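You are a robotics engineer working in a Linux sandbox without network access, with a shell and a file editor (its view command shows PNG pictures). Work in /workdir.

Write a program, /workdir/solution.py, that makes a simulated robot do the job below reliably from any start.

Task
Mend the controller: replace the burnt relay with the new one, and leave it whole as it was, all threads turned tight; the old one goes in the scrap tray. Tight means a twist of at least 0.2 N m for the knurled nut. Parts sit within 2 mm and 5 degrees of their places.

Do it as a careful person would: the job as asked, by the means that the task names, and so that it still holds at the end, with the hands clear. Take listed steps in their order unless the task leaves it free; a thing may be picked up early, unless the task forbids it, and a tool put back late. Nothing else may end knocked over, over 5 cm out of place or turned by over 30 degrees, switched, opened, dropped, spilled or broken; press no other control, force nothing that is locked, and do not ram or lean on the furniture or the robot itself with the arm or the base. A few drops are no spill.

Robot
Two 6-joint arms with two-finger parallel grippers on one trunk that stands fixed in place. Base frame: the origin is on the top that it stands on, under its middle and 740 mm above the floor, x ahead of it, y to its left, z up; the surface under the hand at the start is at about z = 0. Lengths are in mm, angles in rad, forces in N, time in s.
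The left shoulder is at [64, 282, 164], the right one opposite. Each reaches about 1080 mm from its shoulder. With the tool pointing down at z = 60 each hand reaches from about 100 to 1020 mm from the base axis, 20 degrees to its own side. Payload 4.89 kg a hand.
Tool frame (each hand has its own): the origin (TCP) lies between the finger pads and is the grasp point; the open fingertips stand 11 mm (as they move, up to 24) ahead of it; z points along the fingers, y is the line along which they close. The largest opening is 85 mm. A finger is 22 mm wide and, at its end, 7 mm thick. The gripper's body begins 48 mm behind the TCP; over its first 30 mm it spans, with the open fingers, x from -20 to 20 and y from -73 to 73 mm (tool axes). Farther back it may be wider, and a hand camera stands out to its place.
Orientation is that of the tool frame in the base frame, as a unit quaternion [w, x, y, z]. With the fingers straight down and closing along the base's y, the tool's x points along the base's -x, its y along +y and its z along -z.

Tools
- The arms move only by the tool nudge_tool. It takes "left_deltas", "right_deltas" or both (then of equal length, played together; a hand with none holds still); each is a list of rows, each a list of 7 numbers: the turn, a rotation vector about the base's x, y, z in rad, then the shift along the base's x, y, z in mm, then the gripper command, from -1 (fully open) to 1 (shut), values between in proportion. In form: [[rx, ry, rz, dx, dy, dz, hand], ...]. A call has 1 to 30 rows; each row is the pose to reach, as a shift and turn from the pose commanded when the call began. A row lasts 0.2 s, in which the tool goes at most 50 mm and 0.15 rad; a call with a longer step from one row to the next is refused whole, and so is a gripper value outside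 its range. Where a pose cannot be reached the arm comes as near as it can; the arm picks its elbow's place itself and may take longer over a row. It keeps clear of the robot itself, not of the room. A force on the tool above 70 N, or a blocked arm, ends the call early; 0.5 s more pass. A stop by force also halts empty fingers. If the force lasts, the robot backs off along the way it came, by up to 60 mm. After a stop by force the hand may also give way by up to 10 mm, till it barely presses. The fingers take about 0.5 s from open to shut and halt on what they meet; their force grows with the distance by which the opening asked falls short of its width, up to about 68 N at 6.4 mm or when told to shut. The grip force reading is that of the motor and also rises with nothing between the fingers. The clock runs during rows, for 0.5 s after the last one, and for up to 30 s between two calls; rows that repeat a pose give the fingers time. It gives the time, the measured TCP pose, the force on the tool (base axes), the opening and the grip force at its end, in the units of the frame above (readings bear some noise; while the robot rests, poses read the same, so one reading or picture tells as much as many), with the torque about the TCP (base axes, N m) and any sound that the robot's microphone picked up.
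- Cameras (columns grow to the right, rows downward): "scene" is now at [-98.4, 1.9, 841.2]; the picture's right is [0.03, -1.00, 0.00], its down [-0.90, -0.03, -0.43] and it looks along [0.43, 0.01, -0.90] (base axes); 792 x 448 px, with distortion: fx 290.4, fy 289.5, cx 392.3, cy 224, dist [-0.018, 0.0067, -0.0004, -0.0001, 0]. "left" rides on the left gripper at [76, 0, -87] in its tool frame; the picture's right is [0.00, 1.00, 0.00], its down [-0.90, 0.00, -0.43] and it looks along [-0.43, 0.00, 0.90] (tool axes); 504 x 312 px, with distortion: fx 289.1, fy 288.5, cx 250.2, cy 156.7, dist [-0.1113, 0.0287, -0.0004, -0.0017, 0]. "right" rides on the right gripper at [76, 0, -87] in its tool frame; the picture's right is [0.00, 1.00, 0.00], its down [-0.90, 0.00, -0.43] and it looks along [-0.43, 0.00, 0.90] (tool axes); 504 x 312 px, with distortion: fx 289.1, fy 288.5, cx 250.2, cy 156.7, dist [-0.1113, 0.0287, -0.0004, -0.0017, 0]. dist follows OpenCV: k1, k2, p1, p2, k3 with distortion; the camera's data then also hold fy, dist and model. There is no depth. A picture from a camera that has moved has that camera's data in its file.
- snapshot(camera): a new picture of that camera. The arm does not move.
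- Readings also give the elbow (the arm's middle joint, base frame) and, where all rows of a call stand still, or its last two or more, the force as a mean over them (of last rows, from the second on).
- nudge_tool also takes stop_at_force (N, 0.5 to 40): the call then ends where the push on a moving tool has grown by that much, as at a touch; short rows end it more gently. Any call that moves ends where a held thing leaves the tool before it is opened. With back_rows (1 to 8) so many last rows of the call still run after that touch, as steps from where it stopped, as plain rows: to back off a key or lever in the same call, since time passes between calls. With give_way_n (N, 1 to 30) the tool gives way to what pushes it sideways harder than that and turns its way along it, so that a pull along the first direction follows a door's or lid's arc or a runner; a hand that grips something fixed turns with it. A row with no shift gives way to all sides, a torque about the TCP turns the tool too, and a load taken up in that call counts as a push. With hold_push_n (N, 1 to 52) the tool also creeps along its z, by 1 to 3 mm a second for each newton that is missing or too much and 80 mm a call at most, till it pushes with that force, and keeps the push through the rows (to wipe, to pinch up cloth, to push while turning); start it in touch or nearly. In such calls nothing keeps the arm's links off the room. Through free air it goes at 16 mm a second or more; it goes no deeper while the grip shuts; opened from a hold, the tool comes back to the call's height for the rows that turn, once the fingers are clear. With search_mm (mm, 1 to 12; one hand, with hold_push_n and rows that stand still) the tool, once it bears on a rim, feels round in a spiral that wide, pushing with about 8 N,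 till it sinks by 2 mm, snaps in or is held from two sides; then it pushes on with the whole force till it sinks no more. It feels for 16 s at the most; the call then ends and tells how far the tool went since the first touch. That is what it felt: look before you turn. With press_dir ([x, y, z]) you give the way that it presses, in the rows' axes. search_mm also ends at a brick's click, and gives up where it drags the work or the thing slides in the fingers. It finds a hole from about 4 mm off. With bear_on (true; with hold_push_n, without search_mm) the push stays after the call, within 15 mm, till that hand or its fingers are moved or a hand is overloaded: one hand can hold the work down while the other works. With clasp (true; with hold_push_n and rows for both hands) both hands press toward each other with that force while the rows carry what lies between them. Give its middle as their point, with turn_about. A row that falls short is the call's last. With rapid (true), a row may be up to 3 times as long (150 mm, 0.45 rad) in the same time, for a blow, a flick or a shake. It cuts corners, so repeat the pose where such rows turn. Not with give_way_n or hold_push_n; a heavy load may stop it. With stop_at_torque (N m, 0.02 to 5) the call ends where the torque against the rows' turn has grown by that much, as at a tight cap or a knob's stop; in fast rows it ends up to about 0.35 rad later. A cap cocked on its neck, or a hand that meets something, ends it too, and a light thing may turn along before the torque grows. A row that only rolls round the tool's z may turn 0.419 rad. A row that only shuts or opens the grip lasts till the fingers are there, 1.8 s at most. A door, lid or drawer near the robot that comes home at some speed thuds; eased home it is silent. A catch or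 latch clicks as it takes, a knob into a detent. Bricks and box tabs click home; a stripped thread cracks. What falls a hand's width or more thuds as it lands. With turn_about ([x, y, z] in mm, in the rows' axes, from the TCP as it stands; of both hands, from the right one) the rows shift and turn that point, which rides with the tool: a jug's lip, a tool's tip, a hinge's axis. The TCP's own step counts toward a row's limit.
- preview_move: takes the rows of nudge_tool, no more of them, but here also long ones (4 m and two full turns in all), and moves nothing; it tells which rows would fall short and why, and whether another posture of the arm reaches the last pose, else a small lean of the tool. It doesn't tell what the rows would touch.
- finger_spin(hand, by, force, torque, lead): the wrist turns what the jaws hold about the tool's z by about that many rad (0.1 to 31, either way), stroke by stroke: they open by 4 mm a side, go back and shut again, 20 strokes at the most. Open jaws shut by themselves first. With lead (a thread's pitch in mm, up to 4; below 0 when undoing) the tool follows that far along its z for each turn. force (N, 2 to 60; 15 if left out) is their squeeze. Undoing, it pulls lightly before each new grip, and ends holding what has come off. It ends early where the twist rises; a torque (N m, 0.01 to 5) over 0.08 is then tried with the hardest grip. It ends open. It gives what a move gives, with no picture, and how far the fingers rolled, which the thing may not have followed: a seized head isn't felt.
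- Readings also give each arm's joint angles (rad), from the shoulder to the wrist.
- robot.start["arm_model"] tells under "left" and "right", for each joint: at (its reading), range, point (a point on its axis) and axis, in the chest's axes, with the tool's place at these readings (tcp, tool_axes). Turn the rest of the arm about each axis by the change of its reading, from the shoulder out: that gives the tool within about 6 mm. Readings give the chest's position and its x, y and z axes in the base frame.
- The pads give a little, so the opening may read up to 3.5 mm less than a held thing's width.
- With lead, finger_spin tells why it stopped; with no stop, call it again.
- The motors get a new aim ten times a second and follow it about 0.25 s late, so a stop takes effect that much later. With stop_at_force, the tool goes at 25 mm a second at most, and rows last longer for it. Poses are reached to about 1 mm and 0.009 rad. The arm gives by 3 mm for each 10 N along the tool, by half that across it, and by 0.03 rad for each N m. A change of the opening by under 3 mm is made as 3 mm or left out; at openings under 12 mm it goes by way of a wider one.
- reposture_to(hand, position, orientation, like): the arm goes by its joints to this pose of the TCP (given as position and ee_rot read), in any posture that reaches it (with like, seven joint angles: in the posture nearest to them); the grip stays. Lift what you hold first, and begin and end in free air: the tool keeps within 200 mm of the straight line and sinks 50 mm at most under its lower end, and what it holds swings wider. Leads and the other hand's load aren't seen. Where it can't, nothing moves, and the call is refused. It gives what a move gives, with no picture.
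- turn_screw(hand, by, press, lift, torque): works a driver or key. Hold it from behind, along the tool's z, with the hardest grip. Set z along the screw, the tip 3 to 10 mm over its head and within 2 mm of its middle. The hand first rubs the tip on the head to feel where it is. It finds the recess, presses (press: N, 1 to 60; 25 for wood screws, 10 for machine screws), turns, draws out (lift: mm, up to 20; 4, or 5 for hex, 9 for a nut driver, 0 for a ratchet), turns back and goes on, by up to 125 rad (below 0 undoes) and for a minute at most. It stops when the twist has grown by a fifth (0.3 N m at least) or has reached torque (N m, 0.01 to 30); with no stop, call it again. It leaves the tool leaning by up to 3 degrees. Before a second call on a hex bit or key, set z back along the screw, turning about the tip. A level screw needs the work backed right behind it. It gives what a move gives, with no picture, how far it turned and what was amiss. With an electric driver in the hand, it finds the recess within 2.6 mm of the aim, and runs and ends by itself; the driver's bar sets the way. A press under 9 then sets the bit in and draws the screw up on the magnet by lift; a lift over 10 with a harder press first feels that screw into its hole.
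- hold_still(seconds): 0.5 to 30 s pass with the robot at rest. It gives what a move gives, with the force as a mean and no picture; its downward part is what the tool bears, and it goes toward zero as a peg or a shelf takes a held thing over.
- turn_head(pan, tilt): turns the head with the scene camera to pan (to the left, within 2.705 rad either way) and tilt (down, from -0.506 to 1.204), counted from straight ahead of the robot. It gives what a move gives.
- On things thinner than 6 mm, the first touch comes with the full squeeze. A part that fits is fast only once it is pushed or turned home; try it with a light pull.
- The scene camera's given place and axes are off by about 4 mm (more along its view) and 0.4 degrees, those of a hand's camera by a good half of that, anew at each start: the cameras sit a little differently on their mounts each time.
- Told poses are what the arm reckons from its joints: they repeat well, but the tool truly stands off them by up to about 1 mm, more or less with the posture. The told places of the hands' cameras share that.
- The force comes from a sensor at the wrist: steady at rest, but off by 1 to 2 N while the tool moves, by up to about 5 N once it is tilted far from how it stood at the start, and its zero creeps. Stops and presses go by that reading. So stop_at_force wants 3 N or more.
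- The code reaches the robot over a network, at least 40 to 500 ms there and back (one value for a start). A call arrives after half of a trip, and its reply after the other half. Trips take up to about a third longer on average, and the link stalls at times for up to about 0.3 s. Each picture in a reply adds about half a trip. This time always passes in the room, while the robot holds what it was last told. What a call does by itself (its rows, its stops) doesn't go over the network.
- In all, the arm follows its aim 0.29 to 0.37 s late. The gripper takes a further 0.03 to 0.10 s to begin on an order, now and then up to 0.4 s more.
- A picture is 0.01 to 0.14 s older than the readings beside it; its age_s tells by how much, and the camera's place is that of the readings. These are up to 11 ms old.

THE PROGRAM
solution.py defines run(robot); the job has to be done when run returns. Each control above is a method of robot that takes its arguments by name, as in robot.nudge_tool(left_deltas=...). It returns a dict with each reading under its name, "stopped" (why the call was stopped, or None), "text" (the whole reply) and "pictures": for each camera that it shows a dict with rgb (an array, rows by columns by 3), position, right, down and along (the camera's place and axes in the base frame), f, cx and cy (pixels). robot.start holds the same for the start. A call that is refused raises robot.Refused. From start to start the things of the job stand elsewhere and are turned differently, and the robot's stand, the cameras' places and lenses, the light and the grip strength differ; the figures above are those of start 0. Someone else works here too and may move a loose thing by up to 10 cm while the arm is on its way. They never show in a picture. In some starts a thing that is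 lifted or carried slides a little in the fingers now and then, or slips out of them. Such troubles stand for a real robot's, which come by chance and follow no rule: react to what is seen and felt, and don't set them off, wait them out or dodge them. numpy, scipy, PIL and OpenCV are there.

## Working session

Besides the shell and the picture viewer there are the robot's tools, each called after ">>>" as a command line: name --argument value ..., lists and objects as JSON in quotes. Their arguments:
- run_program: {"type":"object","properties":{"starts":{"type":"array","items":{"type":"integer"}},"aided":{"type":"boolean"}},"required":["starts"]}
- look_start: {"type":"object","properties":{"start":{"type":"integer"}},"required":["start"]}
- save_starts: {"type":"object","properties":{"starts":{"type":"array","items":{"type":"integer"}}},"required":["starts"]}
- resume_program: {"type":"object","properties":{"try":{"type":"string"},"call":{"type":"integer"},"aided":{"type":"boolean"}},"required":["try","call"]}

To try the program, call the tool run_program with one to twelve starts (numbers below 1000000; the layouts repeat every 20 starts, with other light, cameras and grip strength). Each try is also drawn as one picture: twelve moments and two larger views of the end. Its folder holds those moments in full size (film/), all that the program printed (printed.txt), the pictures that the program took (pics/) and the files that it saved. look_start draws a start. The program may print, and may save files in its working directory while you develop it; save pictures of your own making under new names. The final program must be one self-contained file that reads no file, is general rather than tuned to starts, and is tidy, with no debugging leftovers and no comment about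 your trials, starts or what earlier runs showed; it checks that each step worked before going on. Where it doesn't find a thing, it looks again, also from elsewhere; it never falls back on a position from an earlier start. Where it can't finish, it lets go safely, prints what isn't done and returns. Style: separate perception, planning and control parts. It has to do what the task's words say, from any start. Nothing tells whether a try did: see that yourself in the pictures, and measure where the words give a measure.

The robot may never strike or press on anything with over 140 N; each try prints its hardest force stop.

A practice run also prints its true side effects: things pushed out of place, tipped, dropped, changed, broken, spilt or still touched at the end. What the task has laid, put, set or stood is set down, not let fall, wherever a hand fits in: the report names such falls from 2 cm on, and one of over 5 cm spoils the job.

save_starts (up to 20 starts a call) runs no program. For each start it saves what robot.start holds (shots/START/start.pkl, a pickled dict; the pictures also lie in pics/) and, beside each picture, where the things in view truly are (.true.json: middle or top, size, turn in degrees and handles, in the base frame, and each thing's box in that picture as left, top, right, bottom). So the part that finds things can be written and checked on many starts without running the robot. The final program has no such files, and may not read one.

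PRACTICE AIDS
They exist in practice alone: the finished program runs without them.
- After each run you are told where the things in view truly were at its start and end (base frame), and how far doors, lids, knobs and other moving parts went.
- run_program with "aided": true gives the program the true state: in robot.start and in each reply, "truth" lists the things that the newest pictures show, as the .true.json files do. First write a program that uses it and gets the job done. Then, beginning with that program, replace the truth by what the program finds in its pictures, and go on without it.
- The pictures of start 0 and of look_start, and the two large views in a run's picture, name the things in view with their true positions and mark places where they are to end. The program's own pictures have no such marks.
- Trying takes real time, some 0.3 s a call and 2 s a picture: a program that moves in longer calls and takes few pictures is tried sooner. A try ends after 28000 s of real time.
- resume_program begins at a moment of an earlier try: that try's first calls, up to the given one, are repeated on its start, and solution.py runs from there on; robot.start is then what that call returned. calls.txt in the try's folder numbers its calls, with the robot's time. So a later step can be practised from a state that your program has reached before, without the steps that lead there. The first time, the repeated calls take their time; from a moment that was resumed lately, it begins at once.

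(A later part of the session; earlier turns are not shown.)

>>> run_program --starts '[28,29,34,35,20,37]' --aided true

```text
start 28: the program ran to its end; ended at 665 s after 374 calls; force stops 0; side effects: none; picture: runs/029_start28/film.png
truly, at the start (base frame, mm): finned lid middle [270.0, 60.0, 56.0], turned -90.0 degrees; new relay middle [373.0, 333.0, 14.0], turned -141.0 degrees; knurled nut middle [270.0, 132.0, 78.0], turned -90.0 degrees; knurled nut middle [270.0, -12.0, 78.0], turned -90.0 degrees; scrap tray top [250.0, -171.0, 4.0], turned -99.0 degrees; leaflet middle [546.0, -6.0, 133.0], turned -92.0 degrees; parts bin middle [590.0, -305.0, 35.0], turned -91.0 degrees; heat sink middle [560.0, -306.0, 14.0], turned -91.0 degrees; heat sink middle [619.0, -305.0, 14.0], turned -92.0 degrees; capacitor middle [545.0, -428.0, 23.0], turned -88.0 degrees; capacitor middle [588.0, -428.0, 23.0], turned -87.0 degrees; parts bin middle [590.0, -450.0, 35.0], turned -88.0 degrees; capacitor middle [547.0, -474.0, 23.0], turned -90.0 degrees; scrap tray middle [250.0, -171.0, 11.0], turned -99.0 degrees; capacitor middle [590.0, -473.0, 23.0], turned -88.0 degrees
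truly, at the end (base frame, mm): hold-down bar middle [170.0, 120.0, 5.0], turned -89.0 degrees; finned lid middle [530.0, 339.0, 34.0], turned -91.0 degrees; timer relay middle [270.0, 104.0, 41.0], turned -90.0 degrees; new relay middle [410.0, 340.0, 17.0], turned -140.0 degrees; pump relay middle [270.0, 16.0, 41.0], turned -90.0 degrees; knurled nut middle [389.0, 165.0, 7.0], turned -54.0 degrees; knurled nut middle [370.0, -200.0, 7.0], turned 94.0 degrees; burnt relay middle [232.0, -82.0, 14.0], turned -104.0 degrees; scrap tray top [249.0, -178.0, 4.0], turned -96.0 degrees; capacitor middle [547.0, -474.0, 23.0], turned -90.0 degrees; capacitor middle [545.0, -428.0, 23.0], turned -88.0 degrees; capacitor middle [590.0, -473.0, 23.0], turned -88.0 degrees; capacitor middle [588.0, -428.0, 23.0], turned -87.0 degrees; parts bin middle [590.0, -450.0, 35.0], turned -88.0 degrees; heat sink middle [560.0, -306.0, 14.0], turned -91.0 degrees; parts bin middle [590.0, -305.0, 35.0], turned -91.0 degrees
Giving up: the fingers met something on the way to the old relay. Not

start 29: the program ran to its end; ended at 770 s after 435 calls; force stops 0; side effects: none; picture: runs/029_start29/film.png
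truly, at the start (base frame, mm): finned lid middle [270.0, 60.0, 56.0], turned -90.0 degrees; new relay middle [329.0, 314.0, 14.0], turned -130.0 degrees; knurled nut middle [270.0, 132.0, 78.0], turned -90.0 degrees; knurled nut middle [270.0, -12.0, 78.0], turned -90.0 degrees; scrap tray top [336.0, -135.0, 4.0], turned -87.0 degrees; leaflet middle [578.0, 159.0, 133.0], turned -86.0 degrees; parts bin middle [590.0, -305.0, 35.0], turned -91.0 degrees; heat sink middle [560.0, -306.0, 14.0], turned -91.0 degrees; heat sink middle [619.0, -305.0, 14.0], turned -92.0 degrees; scrap tray middle [336.0, -135.0, 11.0], turned -87.0 degrees; capacitor middle [545.0, -428.0, 23.0], turned -88.0 degrees; capacitor middle [588.0, -428.0, 23.0], turned -87.0 degrees; controller base middle [270.0, 60.0, 44.0], turned -90.0 degrees
truly, at the end (base frame, mm): finned lid middle [269.0, 61.0, 55.0], turned -90.0 degrees; knurled nut middle [270.0, 132.0, 78.0], turned 3.0 degrees; knurled nut middle [270.0, -12.0, 78.0], turned -42.0 degrees; burnt relay middle [335.0, -132.0, 21.0], turned -90.0 degrees; scrap tray top [336.0, -135.0, 4.0], turned -87.0 degrees; capacitor middle [547.0, -474.0, 23.0], turned -90.0 degrees; capacitor middle [545.0, -428.0, 23.0], turned -88.0 degrees; capacitor middle [590.0, -473.0, 23.0], turned -88.0 degrees; capacitor middle [588.0, -428.0, 23.0], turned -87.0 degrees; parts bin middle [590.0, -450.0, 35.0], turned -88.0 degrees; heat sink middle [560.0, -306.0, 14.0], turned -91.0 degrees; parts bin middle [590.0, -305.0, 35.0], turned -91.0 degrees; heat sink middle [619.0, -305.0, 14.0], turned -92.0 degrees
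The relay is replaced and the controller is closed and tight.

start 34: the program ran to its end; ended at 968 s after 409 calls; force stops 0; side effects: none; picture: runs/029_start34/film.png
truly, at the start (base frame, mm): finned lid middle [220.0, 110.0, 56.0], turned -90.0 degrees; new relay middle [93.0, 168.0, 14.0], turned 162.0 degrees; knurled nut middle [220.0, 182.0, 78.0], turned -90.0 degrees; knurled nut middle [220.0, 38.0, 78.0], turned -90.0 degrees; scrap tray top [347.0, -118.0, 4.0], turned -117.0 degrees; parts bin middle [540.0, -255.0, 35.0], turned -91.0 degrees; leaflet middle [503.0, 204.0, 133.0], turned -95.0 degrees; heat sink middle [569.0, -255.0, 14.0], turned -92.0 degrees; heat sink middle [510.0, -256.0, 14.0], turned -91.0 degrees; scrap tray middle [347.0, -118.0, 11.0], turned -117.0 degrees; capacitor middle [538.0, -378.0, 23.0], turned -87.0 degrees; capacitor middle [495.0, -378.0, 23.0], turned -88.0 degrees
truly, at the end (base frame, mm): finned lid middle [220.0, 109.0, 55.0], turned -90.0 degrees; knurled nut middle [220.0, 182.0, 78.0], turned 149.0 degrees; knurled nut middle [220.0, 38.0, 78.0], turned -178.0 degrees; burnt relay middle [347.0, -115.0, 21.0], turned -91.0 degrees; scrap tray top [347.0, -118.0, 4.0], turned -117.0 degrees; capacitor middle [497.0, -424.0, 23.0], turned -90.0 degrees; capacitor middle [540.0, -423.0, 23.0], turned -88.0 degrees; capacitor middle [495.0, -378.0, 23.0], turned -88.0 degrees; parts bin middle [540.0, -400.0, 35.0], turned -88.0 degrees; capacitor middle [538.0, -378.0, 23.0], turned -87.0 degrees; leaflet middle [503.0, 204.0, 133.0], turned -95.0 degrees; heat sink middle [510.0, -256.0, 14.0], turned -91.0 degrees; parts bin middle [540.0, -255.0, 35.0],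 turned -91.0 degrees; heat sink middle [569.0, -255.0, 14.0], turned -92.0 degrees
The relay is replaced and the controller is closed and tight.

start 35: the program ran to its end; ended at 916 s after 414 calls; force stops 0; side effects: none; picture: runs/029_start35/film.png
truly, at the start (base frame, mm): finned lid middle [270.0, 110.0, 56.0], turned -90.0 degrees; new relay middle [164.0, 70.0, 14.0], turned -18.0 degrees; knurled nut middle [270.0, 182.0, 78.0], turned -90.0 degrees; knurled nut middle [270.0, 38.0, 78.0], turned -90.0 degrees; scrap tray top [361.0, -173.0, 4.0], turned -123.0 degrees; leaflet middle [567.0, 112.0, 133.0], turned -93.0 degrees; parts bin middle [590.0, -255.0, 35.0], turned -91.0 degrees; heat sink middle [560.0, -256.0, 14.0], turned -91.0 degrees; heat sink middle [619.0, -255.0, 14.0], turned -92.0 degrees; scrap tray middle [361.0, -173.0, 11.0], turned -123.0 degrees; capacitor middle [545.0, -378.0, 23.0], turned -88.0 degrees; capacitor middle [588.0, -379.0, 23.0], turned -87.0 degrees; parts bin middle [590.0, -400.0, 35.0], turned -88.0 degrees; controller base middle [270.0, 110.0, 44.0], turned -90.0 degrees; capacitor middle [547.0, -424.0, 23.0], turned -90.0 degrees; capacitor middle [590.0, -424.0, 23.0], turned -88.0 degrees
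truly, at the end (base frame, mm): finned lid middle [269.0, 110.0, 55.0], turned -90.0 degrees; knurled nut middle [270.0, 182.0, 78.0], turned 147.0 degrees; knurled nut middle [270.0, 38.0, 78.0], turned -131.0 degrees; burnt relay middle [361.0, -170.0, 21.0], turned -91.0 degrees; scrap tray top [361.0, -173.0, 4.0], turned -123.0 degrees; capacitor middle [547.0, -424.0, 23.0], turned -90.0 degrees; capacitor middle [545.0, -378.0, 23.0], turned -88.0 degrees; capacitor middle [590.0, -424.0, 23.0], turned -88.0 degrees; parts bin middle [590.0, -400.0, 35.0], turned -88.0 degrees; capacitor middle [588.0, -379.0, 23.0], turned -87.0 degrees; heat sink middle [560.0, -256.0, 14.0], turned -91.0 degrees
The relay is replaced and the controller is closed and tight.

start 20: the program ran to its end; ended at 1168 s after 515 calls; force stops 0; side effects: none; picture: runs/029_start20/film.png
truly, at the start (base frame, mm): finned lid middle [270.0, 60.0, 56.0], turned -90.0 degrees; new relay middle [154.0, 68.0, 14.0], turned -125.0 degrees; knurled nut middle [270.0, 132.0, 78.0], turned -90.0 degrees; knurled nut middle [270.0, -12.0, 78.0], turned -90.0 degrees; scrap tray top [254.0, -179.0, 4.0], turned -62.0 degrees; leaflet middle [525.0, 173.0, 133.0], turned -89.0 degrees; parts bin middle [590.0, -305.0, 35.0], turned -91.0 degrees; heat sink middle [619.0, -305.0, 14.0], turned -92.0 degrees; heat sink middle [560.0, -306.0, 14.0], turned -91.0 degrees; capacitor middle [588.0, -429.0, 23.0], turned -87.0 degrees; capacitor middle [545.0, -428.0, 23.0], turned -88.0 degrees; parts bin middle [590.0, -450.0, 35.0], turned -88.0 degrees; capacitor middle [590.0, -474.0, 23.0], turned -88.0 degrees; capacitor middle [547.0, -474.0, 23.0],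 turned -90.0 degrees
truly, at the end (base frame, mm): finned lid middle [270.0, 60.0, 55.0], turned -90.0 degrees; knurled nut middle [270.0, 132.0, 78.0], turned -111.0 degrees; knurled nut middle [270.0, -12.0, 78.0], turned -5.0 degrees; burnt relay middle [255.0, -177.0, 21.0], turned -90.0 degrees; scrap tray top [254.0, -179.0, 4.0], turned -62.0 degrees; capacitor middle [547.0, -474.0, 23.0], turned -90.0 degrees; capacitor middle [545.0, -428.0, 23.0], turned -88.0 degrees; capacitor middle [590.0, -474.0, 23.0], turned -88.0 degrees; capacitor middle [588.0, -429.0, 23.0], turned -87.0 degrees; parts bin middle [590.0, -450.0, 35.0], turned -88.0 degrees; heat sink middle [560.0, -306.0, 14.0], turned -91.0 degrees; parts bin middle [590.0, -305.0, 35.0], turned -91.0 degrees; heat sink middle [619.0, -305.0, 14.0], turned -92.0 degrees; leaflet middle [525.0, 174.0, 133.0], turned -89.0 degrees
The relay is replaced and the controller is closed and tight.

start 37: the program ran to its end; ended at 887 s after 460 calls; force stops 0; side effects: none; picture: runs/029_start37/film.png
truly, at the start (base frame, mm): finned lid middle [320.0, 110.0, 56.0], turned -90.0 degrees; new relay middle [414.0, 236.0, 14.0], turned 144.0 degrees; knurled nut middle [320.0, 182.0, 78.0], turned -90.0 degrees; knurled nut middle [320.0, 38.0, 78.0], turned -90.0 degrees; scrap tray top [396.0, -141.0, 4.0], turned -58.0 degrees; leaflet middle [587.0, 63.0, 133.0], turned -91.0 degrees; heat sink middle [610.0, -256.0, 14.0], turned -91.0 degrees; parts bin middle [640.0, -255.0, 35.0], turned -91.0 degrees; scrap tray middle [396.0, -141.0, 11.0], turned -58.0 degrees; heat sink middle [669.0, -255.0, 14.0], turned -92.0 degrees; capacitor middle [595.0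, -378.0, 23.0], turned -88.0 degrees; controller base middle [320.0, 110.0, 44.0], turned -90.0 degrees; capacitor middle [638.0, -379.0, 23.0], turned -87.0 degrees; parts bin middle [640.0, -400.0, 35.0], turned -88.0 degrees; capacitor middle [597.0, -424.0, 23.0], turned -90.0 degrees; capacitor middle [640.0, -424.0, 23.0], turned -88.0 degrees
truly, at the end (base frame, mm): finned lid middle [319.0, 110.0, 55.0], turned -90.0 degrees; knurled nut middle [320.0, 182.0, 78.0], turned -106.0 degrees; knurled nut middle [320.0, 38.0, 78.0], turned -34.0 degrees; burnt relay middle [396.0, -140.0, 21.0], turned -90.0 degrees; scrap tray top [396.0, -141.0, 4.0], turned -58.0 degrees; capacitor middle [597.0, -424.0, 23.0], turned -90.0 degrees; capacitor middle [595.0, -378.0, 23.0], turned -88.0 degrees; capacitor middle [640.0, -424.0, 23.0], turned -88.0 degrees; parts bin middle [640.0, -400.0, 35.0], turned -88.0 degrees; capacitor middle [638.0, -379.0, 23.0], turned -87.0 degrees
The relay is replaced and the controller is closed and tight.
```

```bash
cd /workdir; dev/S 029; KEEP=1 W=150 dev/L 029_start28 "TROUBLE" 14 60 1 | grep -v -E "T (knurled|finned|hold|pump|timer|contr)|look_around|PREVIEW"
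```

```text
start20: fingers met something on way to new relay x3
start28: nut slipped @travel<set_aside<take_off_nut 364,170,124; old relay slipped @travel<lay_in_tray<scrap_burnt_relay 254,-113,132; fingers met something on way to old relay x7
start29: 
start34: 
start35: 
start37: new relay slipped @travel<set_aside<stand_up 360,289,57; bar slipped @travel<put_back 361,435,116
C 132.3 set_opening<unscrew<take_off_nut l [270.4 132.1 100.8] e [-0.1 -0.1 -0.5] F [-0.7 0.6 -0.4] w 36.7 
C 136.4 roll<unscrew<take_off_nut l [270.9 132.1 101.1] e [0.4 -0.1 -0.2] F [-0.9 -0.1 -0.7] w 36.7 
C 137.5 set_opening<unscrew<take_off_nut l [270.8 132. 101.2] e [0.3 -0.2 -0.1] F [-0.7 0.2 -0.5] w 25.2 
C 141.8 roll<unscrew<take_off_nut l [270.9 132. 102.1] e [0.4 -0.2 -2.1] F [-0.1 -4.5 -6.3] w 25.2 
C 142.7 unscrew<take_off_nut l [270.9 132. 102.1] e [0.4 -0.2 -0.1] F [-1.3 -4. -0.9] w 25.2 
C 143.8 set_opening<unscrew<take_off_nut l [271. 133. 102.3] e [0.5 0.8 0.1] F [-0.8 -0.4 -0.5] w 36.7 
C 147.9 roll<unscrew<take_off_nut l [271. 132.8 102.7] e [0.5 0.6 0.5] F [-0.9 0.5 -0.4] w 36.7 
C 149.0 set_opening<unscrew<take_off_nut l [270.7 132.3 102.5] e [0.2 0.1 0.3] F [-0.9 -0.2 -0.4] w 25.2 
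C 153.3 roll<unscrew<take_off_nut l [270.5 132.4 104.9] e [0. 0.2 -0.2] F [-0.1 0.1 -1.7] w 25.2 
P v016 left note_load<unscrew<take_off_nut
 find_gripped nut [0.1 -0.2 18.5] d[0. -0.2 -0.]
C 155.0 unscrew<take_off_nut l [270.7 132.4 109.6] e [0.2 0.2 0.5] F [-0.3 -0.3 -1.3] w 25.2 
C 160.2 travel<set_aside<take_off_nut l [341.4 160.7 124.6] e [0.6 0.5 0.5] F [-1. 0.2 -1.2] w 25.2 
TROUBLE the nut slipped out of the fingers
C 162.2 travel<set_aside<take_off_nut l [364.5 170.3 124.] e [0. 0. 0.] F [-0.5 -0.4 -1.] w 16.1 heard: thud | stopped in row 7 (left hand): the held 
C 164.7 feel<back_off l [364.2 170.3 168.7] e [-0.4 0.1 -0.3] F [-1.1 0.4 -1.1] w 16.1 
PRINT Trying again: the nut slipped out of the fingers.
 find_anyhow nut [353.6 165.3 12.5] r[-56.1 -83.1 78.7] tilt 90
C 186.6 travel<pick<take l [336.3 153.4 88.] e [0.3 0. -0.3] F [-1.1 0.9 -0.6] w 35.5 
C 187.9 settle<grasp<pick l [340.6 156.2 66.9] e [-0.3 -0.5 -0.2] F [-1. 0.4 -0.5] w 35.5 
C 190.2 feel<grasp<pick l [349.2 162.2 30.7] e [-0.2 -0.2 0.2] F [-1.3 0.3 -0.3] w 35.5 
C 191.3 set_opening<close_on<grasp l [349.1 162. 30.7] e [-0.3 -0.4 0.2] F [-1.1 -0.3 -0.1] w 25.9 
P v021 left note_load<close_on<grasp
 find_gripped nut [-0.4 -0. 19.1] d[0. 0. 0.]
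C 192.7 feel<lift<pick l [349.8 162.2 42.7] e [0.4 -0.2 0.2] F [-1.1 0.3 -1.6] w 25.9 
C 197.7 travel<set_aside<recover l [386.9 173. 44.5] e [-0.1 -0.1 -0.] F [0.2 -0.2 0.7] w 25.9 
P v022 left check_grip<set_aside<recover
 find_carried nut d[0. -0. 0.] dr[0. 0. -0.] at [390. 159.9 31.]
C 198.8 set_down<set_aside<recover l [386.9 173. 44.6] e [-0.1 -0.1 0.1] F [0.2 0.1 0.6] w 25.9 
C 200.3 feel<lower_onto<set_down l [386.8 172.8 30.5] e [-0.2 -0.3 0.1] F [0. -0.2 1.1] w 25.9 
C 202.2 feel<lower_onto<set_down l [387.2 172.7 24.4] e [0. 0. 0.] F [0. 0.5 1.7] w 25.9 TOUCH
C 203.3 set_opening<release<set_down l [387.2 172.7 24.4] e [0. 0. 0.] F [-0.1 0.2 1.6] w 38.4 
C 204.8 settle<release<set_down l [377.2 215. 66.] e [-0.5 0.2 -0.1] F [-0.2 -0.4 0.6] w 38.4 
 find_anyhow nut [389. 164.8 6.5] r[-3.4 -0.4 -172.4] tilt 2
STEP take_off_nut 223.7 cpu 15
C 233.5 travel<reach_for_nut<unscrew l [327.9 62.9 190.5] e [-0.1 0.3 0.5] F [-0.4 -0.5 -0.5] w 36.5 
C 238.6 travel<reach_for_nut<unscrew l [270.7 -11.8 142.1] e [-0.1 0.1 0.4] F [-0.3 0.6 0.3] w 36.5 
P v027 left reach_for_nut<unscrew<take_off_nut
 fit refine [270.7 -11.4 78.] r[0. 0. 0.2] 1.00
C 240.1 settle<reach_for_nut<unscrew l [270.5 -10.8 112.8] e [-0.2 0.6 0.1] F [-0.1 -0.1 -0.4] w 36.5 
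C 241.6 feel<reach_for_nut<unscrew l [270.8 -11.1 97.3] e [0.1 0.3 0.6] F [-0.4 0. 0.] w 36.5 
C 242.9 settle<reach_for_nut<unscrew l [270.7 -11.1 97.3] e [-0. 0.3 0.6] F [-0.4 -0.2 0.] w 36.5 
C 244.0 set_opening<unscrew<take_off_nut l [270.3 -11.8 97.] e [-0.4 -0.4 0.3] F [-0.2 -3.4 0.] w 25.9 
C 248.3 roll<unscrew<take_off_nut l [270.3 -11.3 97.8] e [-0.4 0.1 -1.8] F [-1.2 0.3 -6.] w 25.9 
C 249.2 unscrew<take_off_nut l [270.3 -11.4 97.6] e [-0.4 0. -0.] F [-1.2 1.3 -0.2] w 25.9 
C 250.3 set_opening<unscrew<take_off_nut l [270.3 -11.4 97.6] e [-0.4 0. -0.] F [-0.7 0.4 -0.1] w 36.5 
C 254.4 roll<unscrew<take_off_nut l [270.4 -11. 97.1] e [-0.3 0.4 -0.5] F [-0.2 0.5 -0.2] w 36.5 
C 255.5 set_opening<unscrew<take_off_nut l [270.1 -11.5 97.3] e [-0.6 -0.1 -0.3] F [-3.9 0.5 0.5] w 25.7 
C 259.8 roll<unscrew<take_off_nut l [270.2 -11.2 98.6] e [-0.5 0.2 -1.9] F [-0.5 -0.3 -6.2] w 25.7 
C 260.7 unscrew<take_off_nut l [270.2 -11.2 98.4] e [-0.5 0.2 -0.1] F [-1.2 -0.6 -0.5] w 25.7 
C 261.8 set_opening<unscrew<take_off_nut l [270.2 -11.3 98.4] e [-0.5 0.1 -0.1] F [-0.3 0.1 -0.3] w 36.5 
C 265.9 roll<unscrew<take_off_nut l [270.1 -11.4 98.2] e [-0.6 0. -0.3] F [-0.7 0. 0.] w 36.5 
C 267.0 set_opening<unscrew<take_off_nut l [270. -11.5 98.4] e [-0.7 -0.1 -0.1] F [-0.9 0.2 0.3] w 25.7 
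```

```bash
cd /workdir; ls; ls dev dev/src runs | head -120; wc -l dev/src/*.py
```

```text
dev
pics
runs
shots
solution.py
start0
tmp
dev:
D
L
S
base.py
build.sh
core.py
drop.py
e1.py
e10.py
e11.py
e12.py
e13.py
e14.py
e15.py
e16.py
e17.py
e18.py
e19.py
e2.py
e3.py
e4.py
e5.py
e6.py
e7.py
e8.py
e9.py
ed.py
g1.py
hook.py
masks.py
mkres.py
mont.py
out.png
pr.sh
rect.py
res.py
showmap.py
src
src_024
src_025
t1.py
t10.py
t11.py
t12.py
t13.py
t14.py
t15.py
t16.py
t17.py
t18.py
t19.py
t2.py
t20.py
t21.py
t22.py
t3.py
t4.py
t5.py
t6.py
t7.py
t8.py
t9.py
v.py
x1.py

dev/src:
a_head.py
b_parts.py
c_view.py
d_find.py
e_plan.py
f_control.py
g_work.py
h_job.py

runs:
002_start1
003_start0
004_start0
005_start0
006_start0
007_start0
008_start0
009_start1
010_start0
011_start0
012_start1
013_start0
014_start0
015_start0
016_start0
017_start0
018_start0
018_start1
018_start10
018_start11
018_start13
018_start15
018_start17
018_start3
018_start4
018_start7
018_start8
018_start9
019_start0
019_start1
019_start2
019_start3
020_start0
020_start1
020_start3
020_start4
021_start3
022_start0
022_start1
022_start3
022_start4
023_start0
023_start10
  117 dev/src/a_head.py
  134 dev/src/b_parts.py
  198 dev/src/c_view.py
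  261 dev/src/d_find.py
  285 dev/src/e_plan.py
  157 dev/src/f_control.py
  331 dev/src/g_work.py
  485 dev/src/h_job.py
 1968 total
```

```bash
cd /workdir; cat dev/src/a_head.py dev/src/b_parts.py
```

```text
"""Replace the controller's burnt relay with the new one and close the controller again.

The file has five parts: geometry, perception, planning, control and the job itself.
Lengths are in mm, angles in rad, forces in N; a pose is a 4 x 4 matrix in the base frame.
"""
import contextlib
import itertools
from dataclasses import dataclass, replace
from functools import partial

import cv2
import numpy as np
from scipy import ndimage
from scipy.spatial import ConvexHull
from scipy.spatial.transform import Rotation

# ======================================================================================
# Geometry
# ======================================================================================

DEG = np.pi / 180
UP = np.array([0.0, 0.0, 1.0])
SIDES = np.r_[np.eye(3), -np.eye(3)]


def shift(x=0.0, y=0.0, z=0.0):
    pose = np.eye(4)
    pose[:3, 3] = x, y, z
    return pose


def turn(x=0.0, y=0.0, z=0.0):
    """The pose that turns by the rotation vector (x, y, z)."""
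    pose = np.eye(4)
    pose[:3, :3] = cv2.Rodrigues(np.array([x, y, z], float))[0]
    return pose


def inv(pose):
    return np.linalg.inv(pose)


def place_of(pose):
    return pose[:3, 3].copy()


def turn_of(pose):
    return Rotation.from_matrix(pose[:3, :3]).as_rotvec()


def moved_to(pose, place):
    return shift(*(place - pose[:3, 3])) @ pose


def carried(pose, points):
    return np.asarray(points, float) @ pose[:3, :3].T + pose[:3, 3]


def about(point, rotation):
    """The given rotation, carried out about a point."""
    return shift(*point) @ rotation @ shift(*-np.asarray(point, float))


def bearing(vector):
    return np.arctan2(vector[1], vector[0])


def wrapped(angle):
    return (angle + np.pi) % (2 * np.pi) - np.pi


def length(vector):
    return np.linalg.norm(vector, axis=-1)


def swing(a, b):
    """The shortest rotation vector that takes the unit vector a to b."""
    axis = np.cross(a, b)
    return axis * np.arctan2(length(axis), a @ b) / max(length(axis), 1e-9)


def levelled(pose, tops=SIDES, up=UP):
    """The pose turned so that the top that points nearest to `up` lies level."""
    normals = np.asarray(tops) @ pose[:3, :3].T
    return about(place_of(pose), turn(*swing(normals[(normals @ up).argmax()], UP))) @ pose


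def gap(a, b):
    """Distance and angle between two poses."""
    return length(a[:3, 3] - b[:3, 3]), length(turn_of(inv(a) @ b))


def corners(xs, ys, zs):
    return np.array(list(itertools.product(xs, ys, zs)), float)


def circle(radius, x=0.0, y=0.0, z=0.0, count=36):
    angles = np.arange(count) * 2 * np.pi / count
    return np.c_[x + radius * np.cos(angles), y + radius * np.sin(angles), np.full(count, z)]


DOWN = turn(y=np.pi)                    # fingers straight down, camera on the -x side
ACROSS = turn(z=np.pi / 2) @ DOWN       # fingers closing along x, camera on the -y side


class Trouble(Exception):
    """A step has not worked."""


class Blocked(Trouble):
    """An arm could not go where it was sent."""


class Lost(Trouble):
    """Something was looked for everywhere and not found."""


# ======================================================================================
# The parts
# ======================================================================================
# A part's frame lies in the middle of its body, with y along its length and z up.
# The controller's frame lies on the bench under its middle; its labelled front faces -x.

STUD_YS, STUD_TOP = (72.0, -72.0), 78.0
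SOCKET_YS = (-44.0, 0.0, 44.0)
BOARD_Z = 23.6
RELAY_SEAT, BAR_SEAT, LID_SEAT, NUT_SEAT = 45.0, 63.0, 46.5, 78.0
THREAD_PITCH = 1.0
NUT_WIDTH, NUT_BITE = 25.5, 5.0
TRAY_FLOOR = 4.0


@dataclass
class Outline:
    """The convex outline of some points of a part, to be laid on a picture's edges."""
    points: np.ndarray
    channel: str = None         # in which the inside is lighter; None takes any change of colour
    facing: np.ndarray = None   # of a flat face that is seen from this side only
    lowest: float = -np.inf     # what lies lower on the part is left out


@dataclass
class Grip:
    """A way to hold a part."""
    axis: np.ndarray            # along which the fingers close
    width: float
    bite: float                 # how far the fingertips go past the spot
    spot: tuple = (0, 0, 0)
    play: float = 0.0           # how far the spot may be moved along the part's length


@dataclass(eq=False)
class Part:
    name: str
    size: tuple
    colour: str
    outlines: list              # as seen from above; the first one frames the whole top
    shell: list = ()            # as seen from any side; the first one is the silhouette
    grips: list = ()            # the usual one first
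    tops: np.ndarray = (UP,)    # the faces that may be up when it is laid aside
    legs: float = 0.0           # what stands out below the body
    hole_mouth: float = 0.0     # height over the middle at which a stud enters it
    bulk: list = ()             # boxes that it fills, if not just its body
    seat: np.ndarray = None     # where it belongs, in the controller's frame
    pose: np.ndarray = None
    fitted: bool = True         # sits in the controller
    fallen: bool = False        # may lie anywhere and anyhow

    def box(self):
        x, y, z = np.array(self.size) / 2
        return (-x, x), (-y, y), (-z - self.legs, z)

    def grip_of(self, tool):
        """The grip that a tool at this pose has."""
        return max(self.grips, key=lambda grip: abs(tool[:3, 1] @ self.pose[:3, :3] @ grip.axis))

    def opening_for(self, tool):
        return self.grip_of(tool).width + (10 if self.fallen else 15)

    def lowest(self, pose):
        points = corners(*self.box()) if self.legs else np.concatenate([outline.points for outline in self.shell])
        return carried(pose, points)[:, 2].min()

    def resting(self, attitude, x, y, floor=0.0):
        """The part's pose when it rests on a floor, turned like `attitude`."""
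        return shift(z=floor - self.lowest(attitude)) @ moved_to(attitude, (x, y, attitude[2, 3]))


def solid(points, faces=SIDES):
    """The outlines of a convex body: its silhouette and its flat faces."""
    return [Outline(points), *(Outline(points[points @ n > (points @ n).max() - 0.1], facing=n) for n in faces)]


def holes(ys, *zs):
    return [Outline(circle(3.4, y=y, z=z, count=20), facing=UP * np.sign(z)) for y in ys for z in zs]


def make_nut(y):
    top, hub = circle(13.1, z=7), Outline(circle(6, z=-7), facing=-UP)
    return Part("nut", (26, 26, 14), "gold", [Outline(top, "red"), *holes([0], 7)],
                shell=[*solid(np.r_[top, circle(13.1, z=-1)], (UP, -UP)), hub, *holes([0], 7, -7)],
                grips=[Grip(axis, NUT_WIDTH, NUT_BITE) for axis in circle(1, count=24)[:12]],
                seat=shift(0, y, NUT_SEAT))


def make_lid():
    body = corners((-46.3, 46.3), (-88.4, 88.4), (-24.5, 24.5))
    fins = [Outline(corners((x - 1, x + 1), (-28, 28), [42.5]), "light", UP) for x in np.linspace(-17, 17, 7)]
    label = Outline(corners([-46.3], (-38.3, 38.3), (-12.8, 11.2)), "light", -SIDES[0])
    marks = fins + holes(STUD_YS, 24.5)
    return Part("lid", (92, 176, 49), "grey", [Outline(body, lowest=24.4), *marks], shell=[*solid(body), label, *marks],
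                grips=[Grip(SIDES[0], 36, 6, (0, 0, 33.5), 15), Grip(UP, 49, -28, play=45)], hole_mouth=21.5,
                bulk=[((-46, 46), (-88, 88), (-24.5, 24.5)), ((-18, 18), (-28, 28), (24.5, 42.5))],
                seat=shift(z=LID_SEAT))


def make_bar():
    prism = np.r_[corners((-9.1, 9.1), (-77, 77), (-5, 5)), corners((-6, 6), (-80, 80), (-5, 5))]
    return Part("bar", (18, 160, 10), "yellow", [Outline(prism, "warm"), *holes(STUD_YS, 5)],
                shell=solid(prism, SIDES[[0, 2, 3, 5]]) + holes(STUD_YS, 5, -5), tops=(UP, -UP),
                grips=[Grip(SIDES[0], 18, 3.5, play=45), Grip(UP, 10, 1, play=45)], hole_mouth=-5,
                seat=shift(z=BAR_SEAT))


def make_relay(name, seat=None):
    body = solid(corners((-13.7, 13.7), (-13.7, 13.7), (-12.8, 12.8)))
    return Part(name, (28, 28, 26), "grey", body, shell=body, tops=SIDES, legs=8,
                grips=[Grip(SIDES[0], 28, 3), Grip(SIDES[1], 28, 3)], seat=seat, fitted=seat is not None)


def make_tray():
    walls = [((x, x + 3), (-62, 62), (-11, 11)) for x in (-48, 45)]
    walls += [((-48, 48), (y, y + 3), (-11, 11)) for y in (-62, 59)]
    return Part("tray", (96, 124, 22), "red", [Outline(corners((-48, 48), (-62, 62), (-11, 11)), "warm")],
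                bulk=[((-48, 48), (-62, 62), (-11, TRAY_FLOOR - 11)), *walls], fitted=False)


CLOSED = ([Outline(o.points + [0, 0, LID_SEAT], o.channel, lowest=o.lowest + LID_SEAT)
           for o in make_lid().outlines[:-2]]
          + [Outline(circle(13.1, y=y, z=NUT_SEAT + 7), "red") for y in STUD_YS])
BOARD = [Outline(corners((-37, 37), (-62, 62), [BOARD_Z]), "dark")]
PINS = corners((-6, 6), (-9, 9), (-17, -18.5, -20))
OPEN_CONTROLLER = [((-62, 62), (-112, 112), (0, 10)), ((-56, 56), (-98, 98), (0, 26)), ((-19, 19), (-64, 64), (0, 40)),
                   *(((-6, 6), (y - 6, y + 6), (0, STUD_TOP)) for y in STUD_YS)]


def fingertip(opening):
    """How far the fingertips stand ahead of the TCP."""
    return np.interp(opening, (0, 14, 28, 40, 60, 73, 85), (24.2, 24.2, 23.6, 22.5, 19, 15.5, 11))
```

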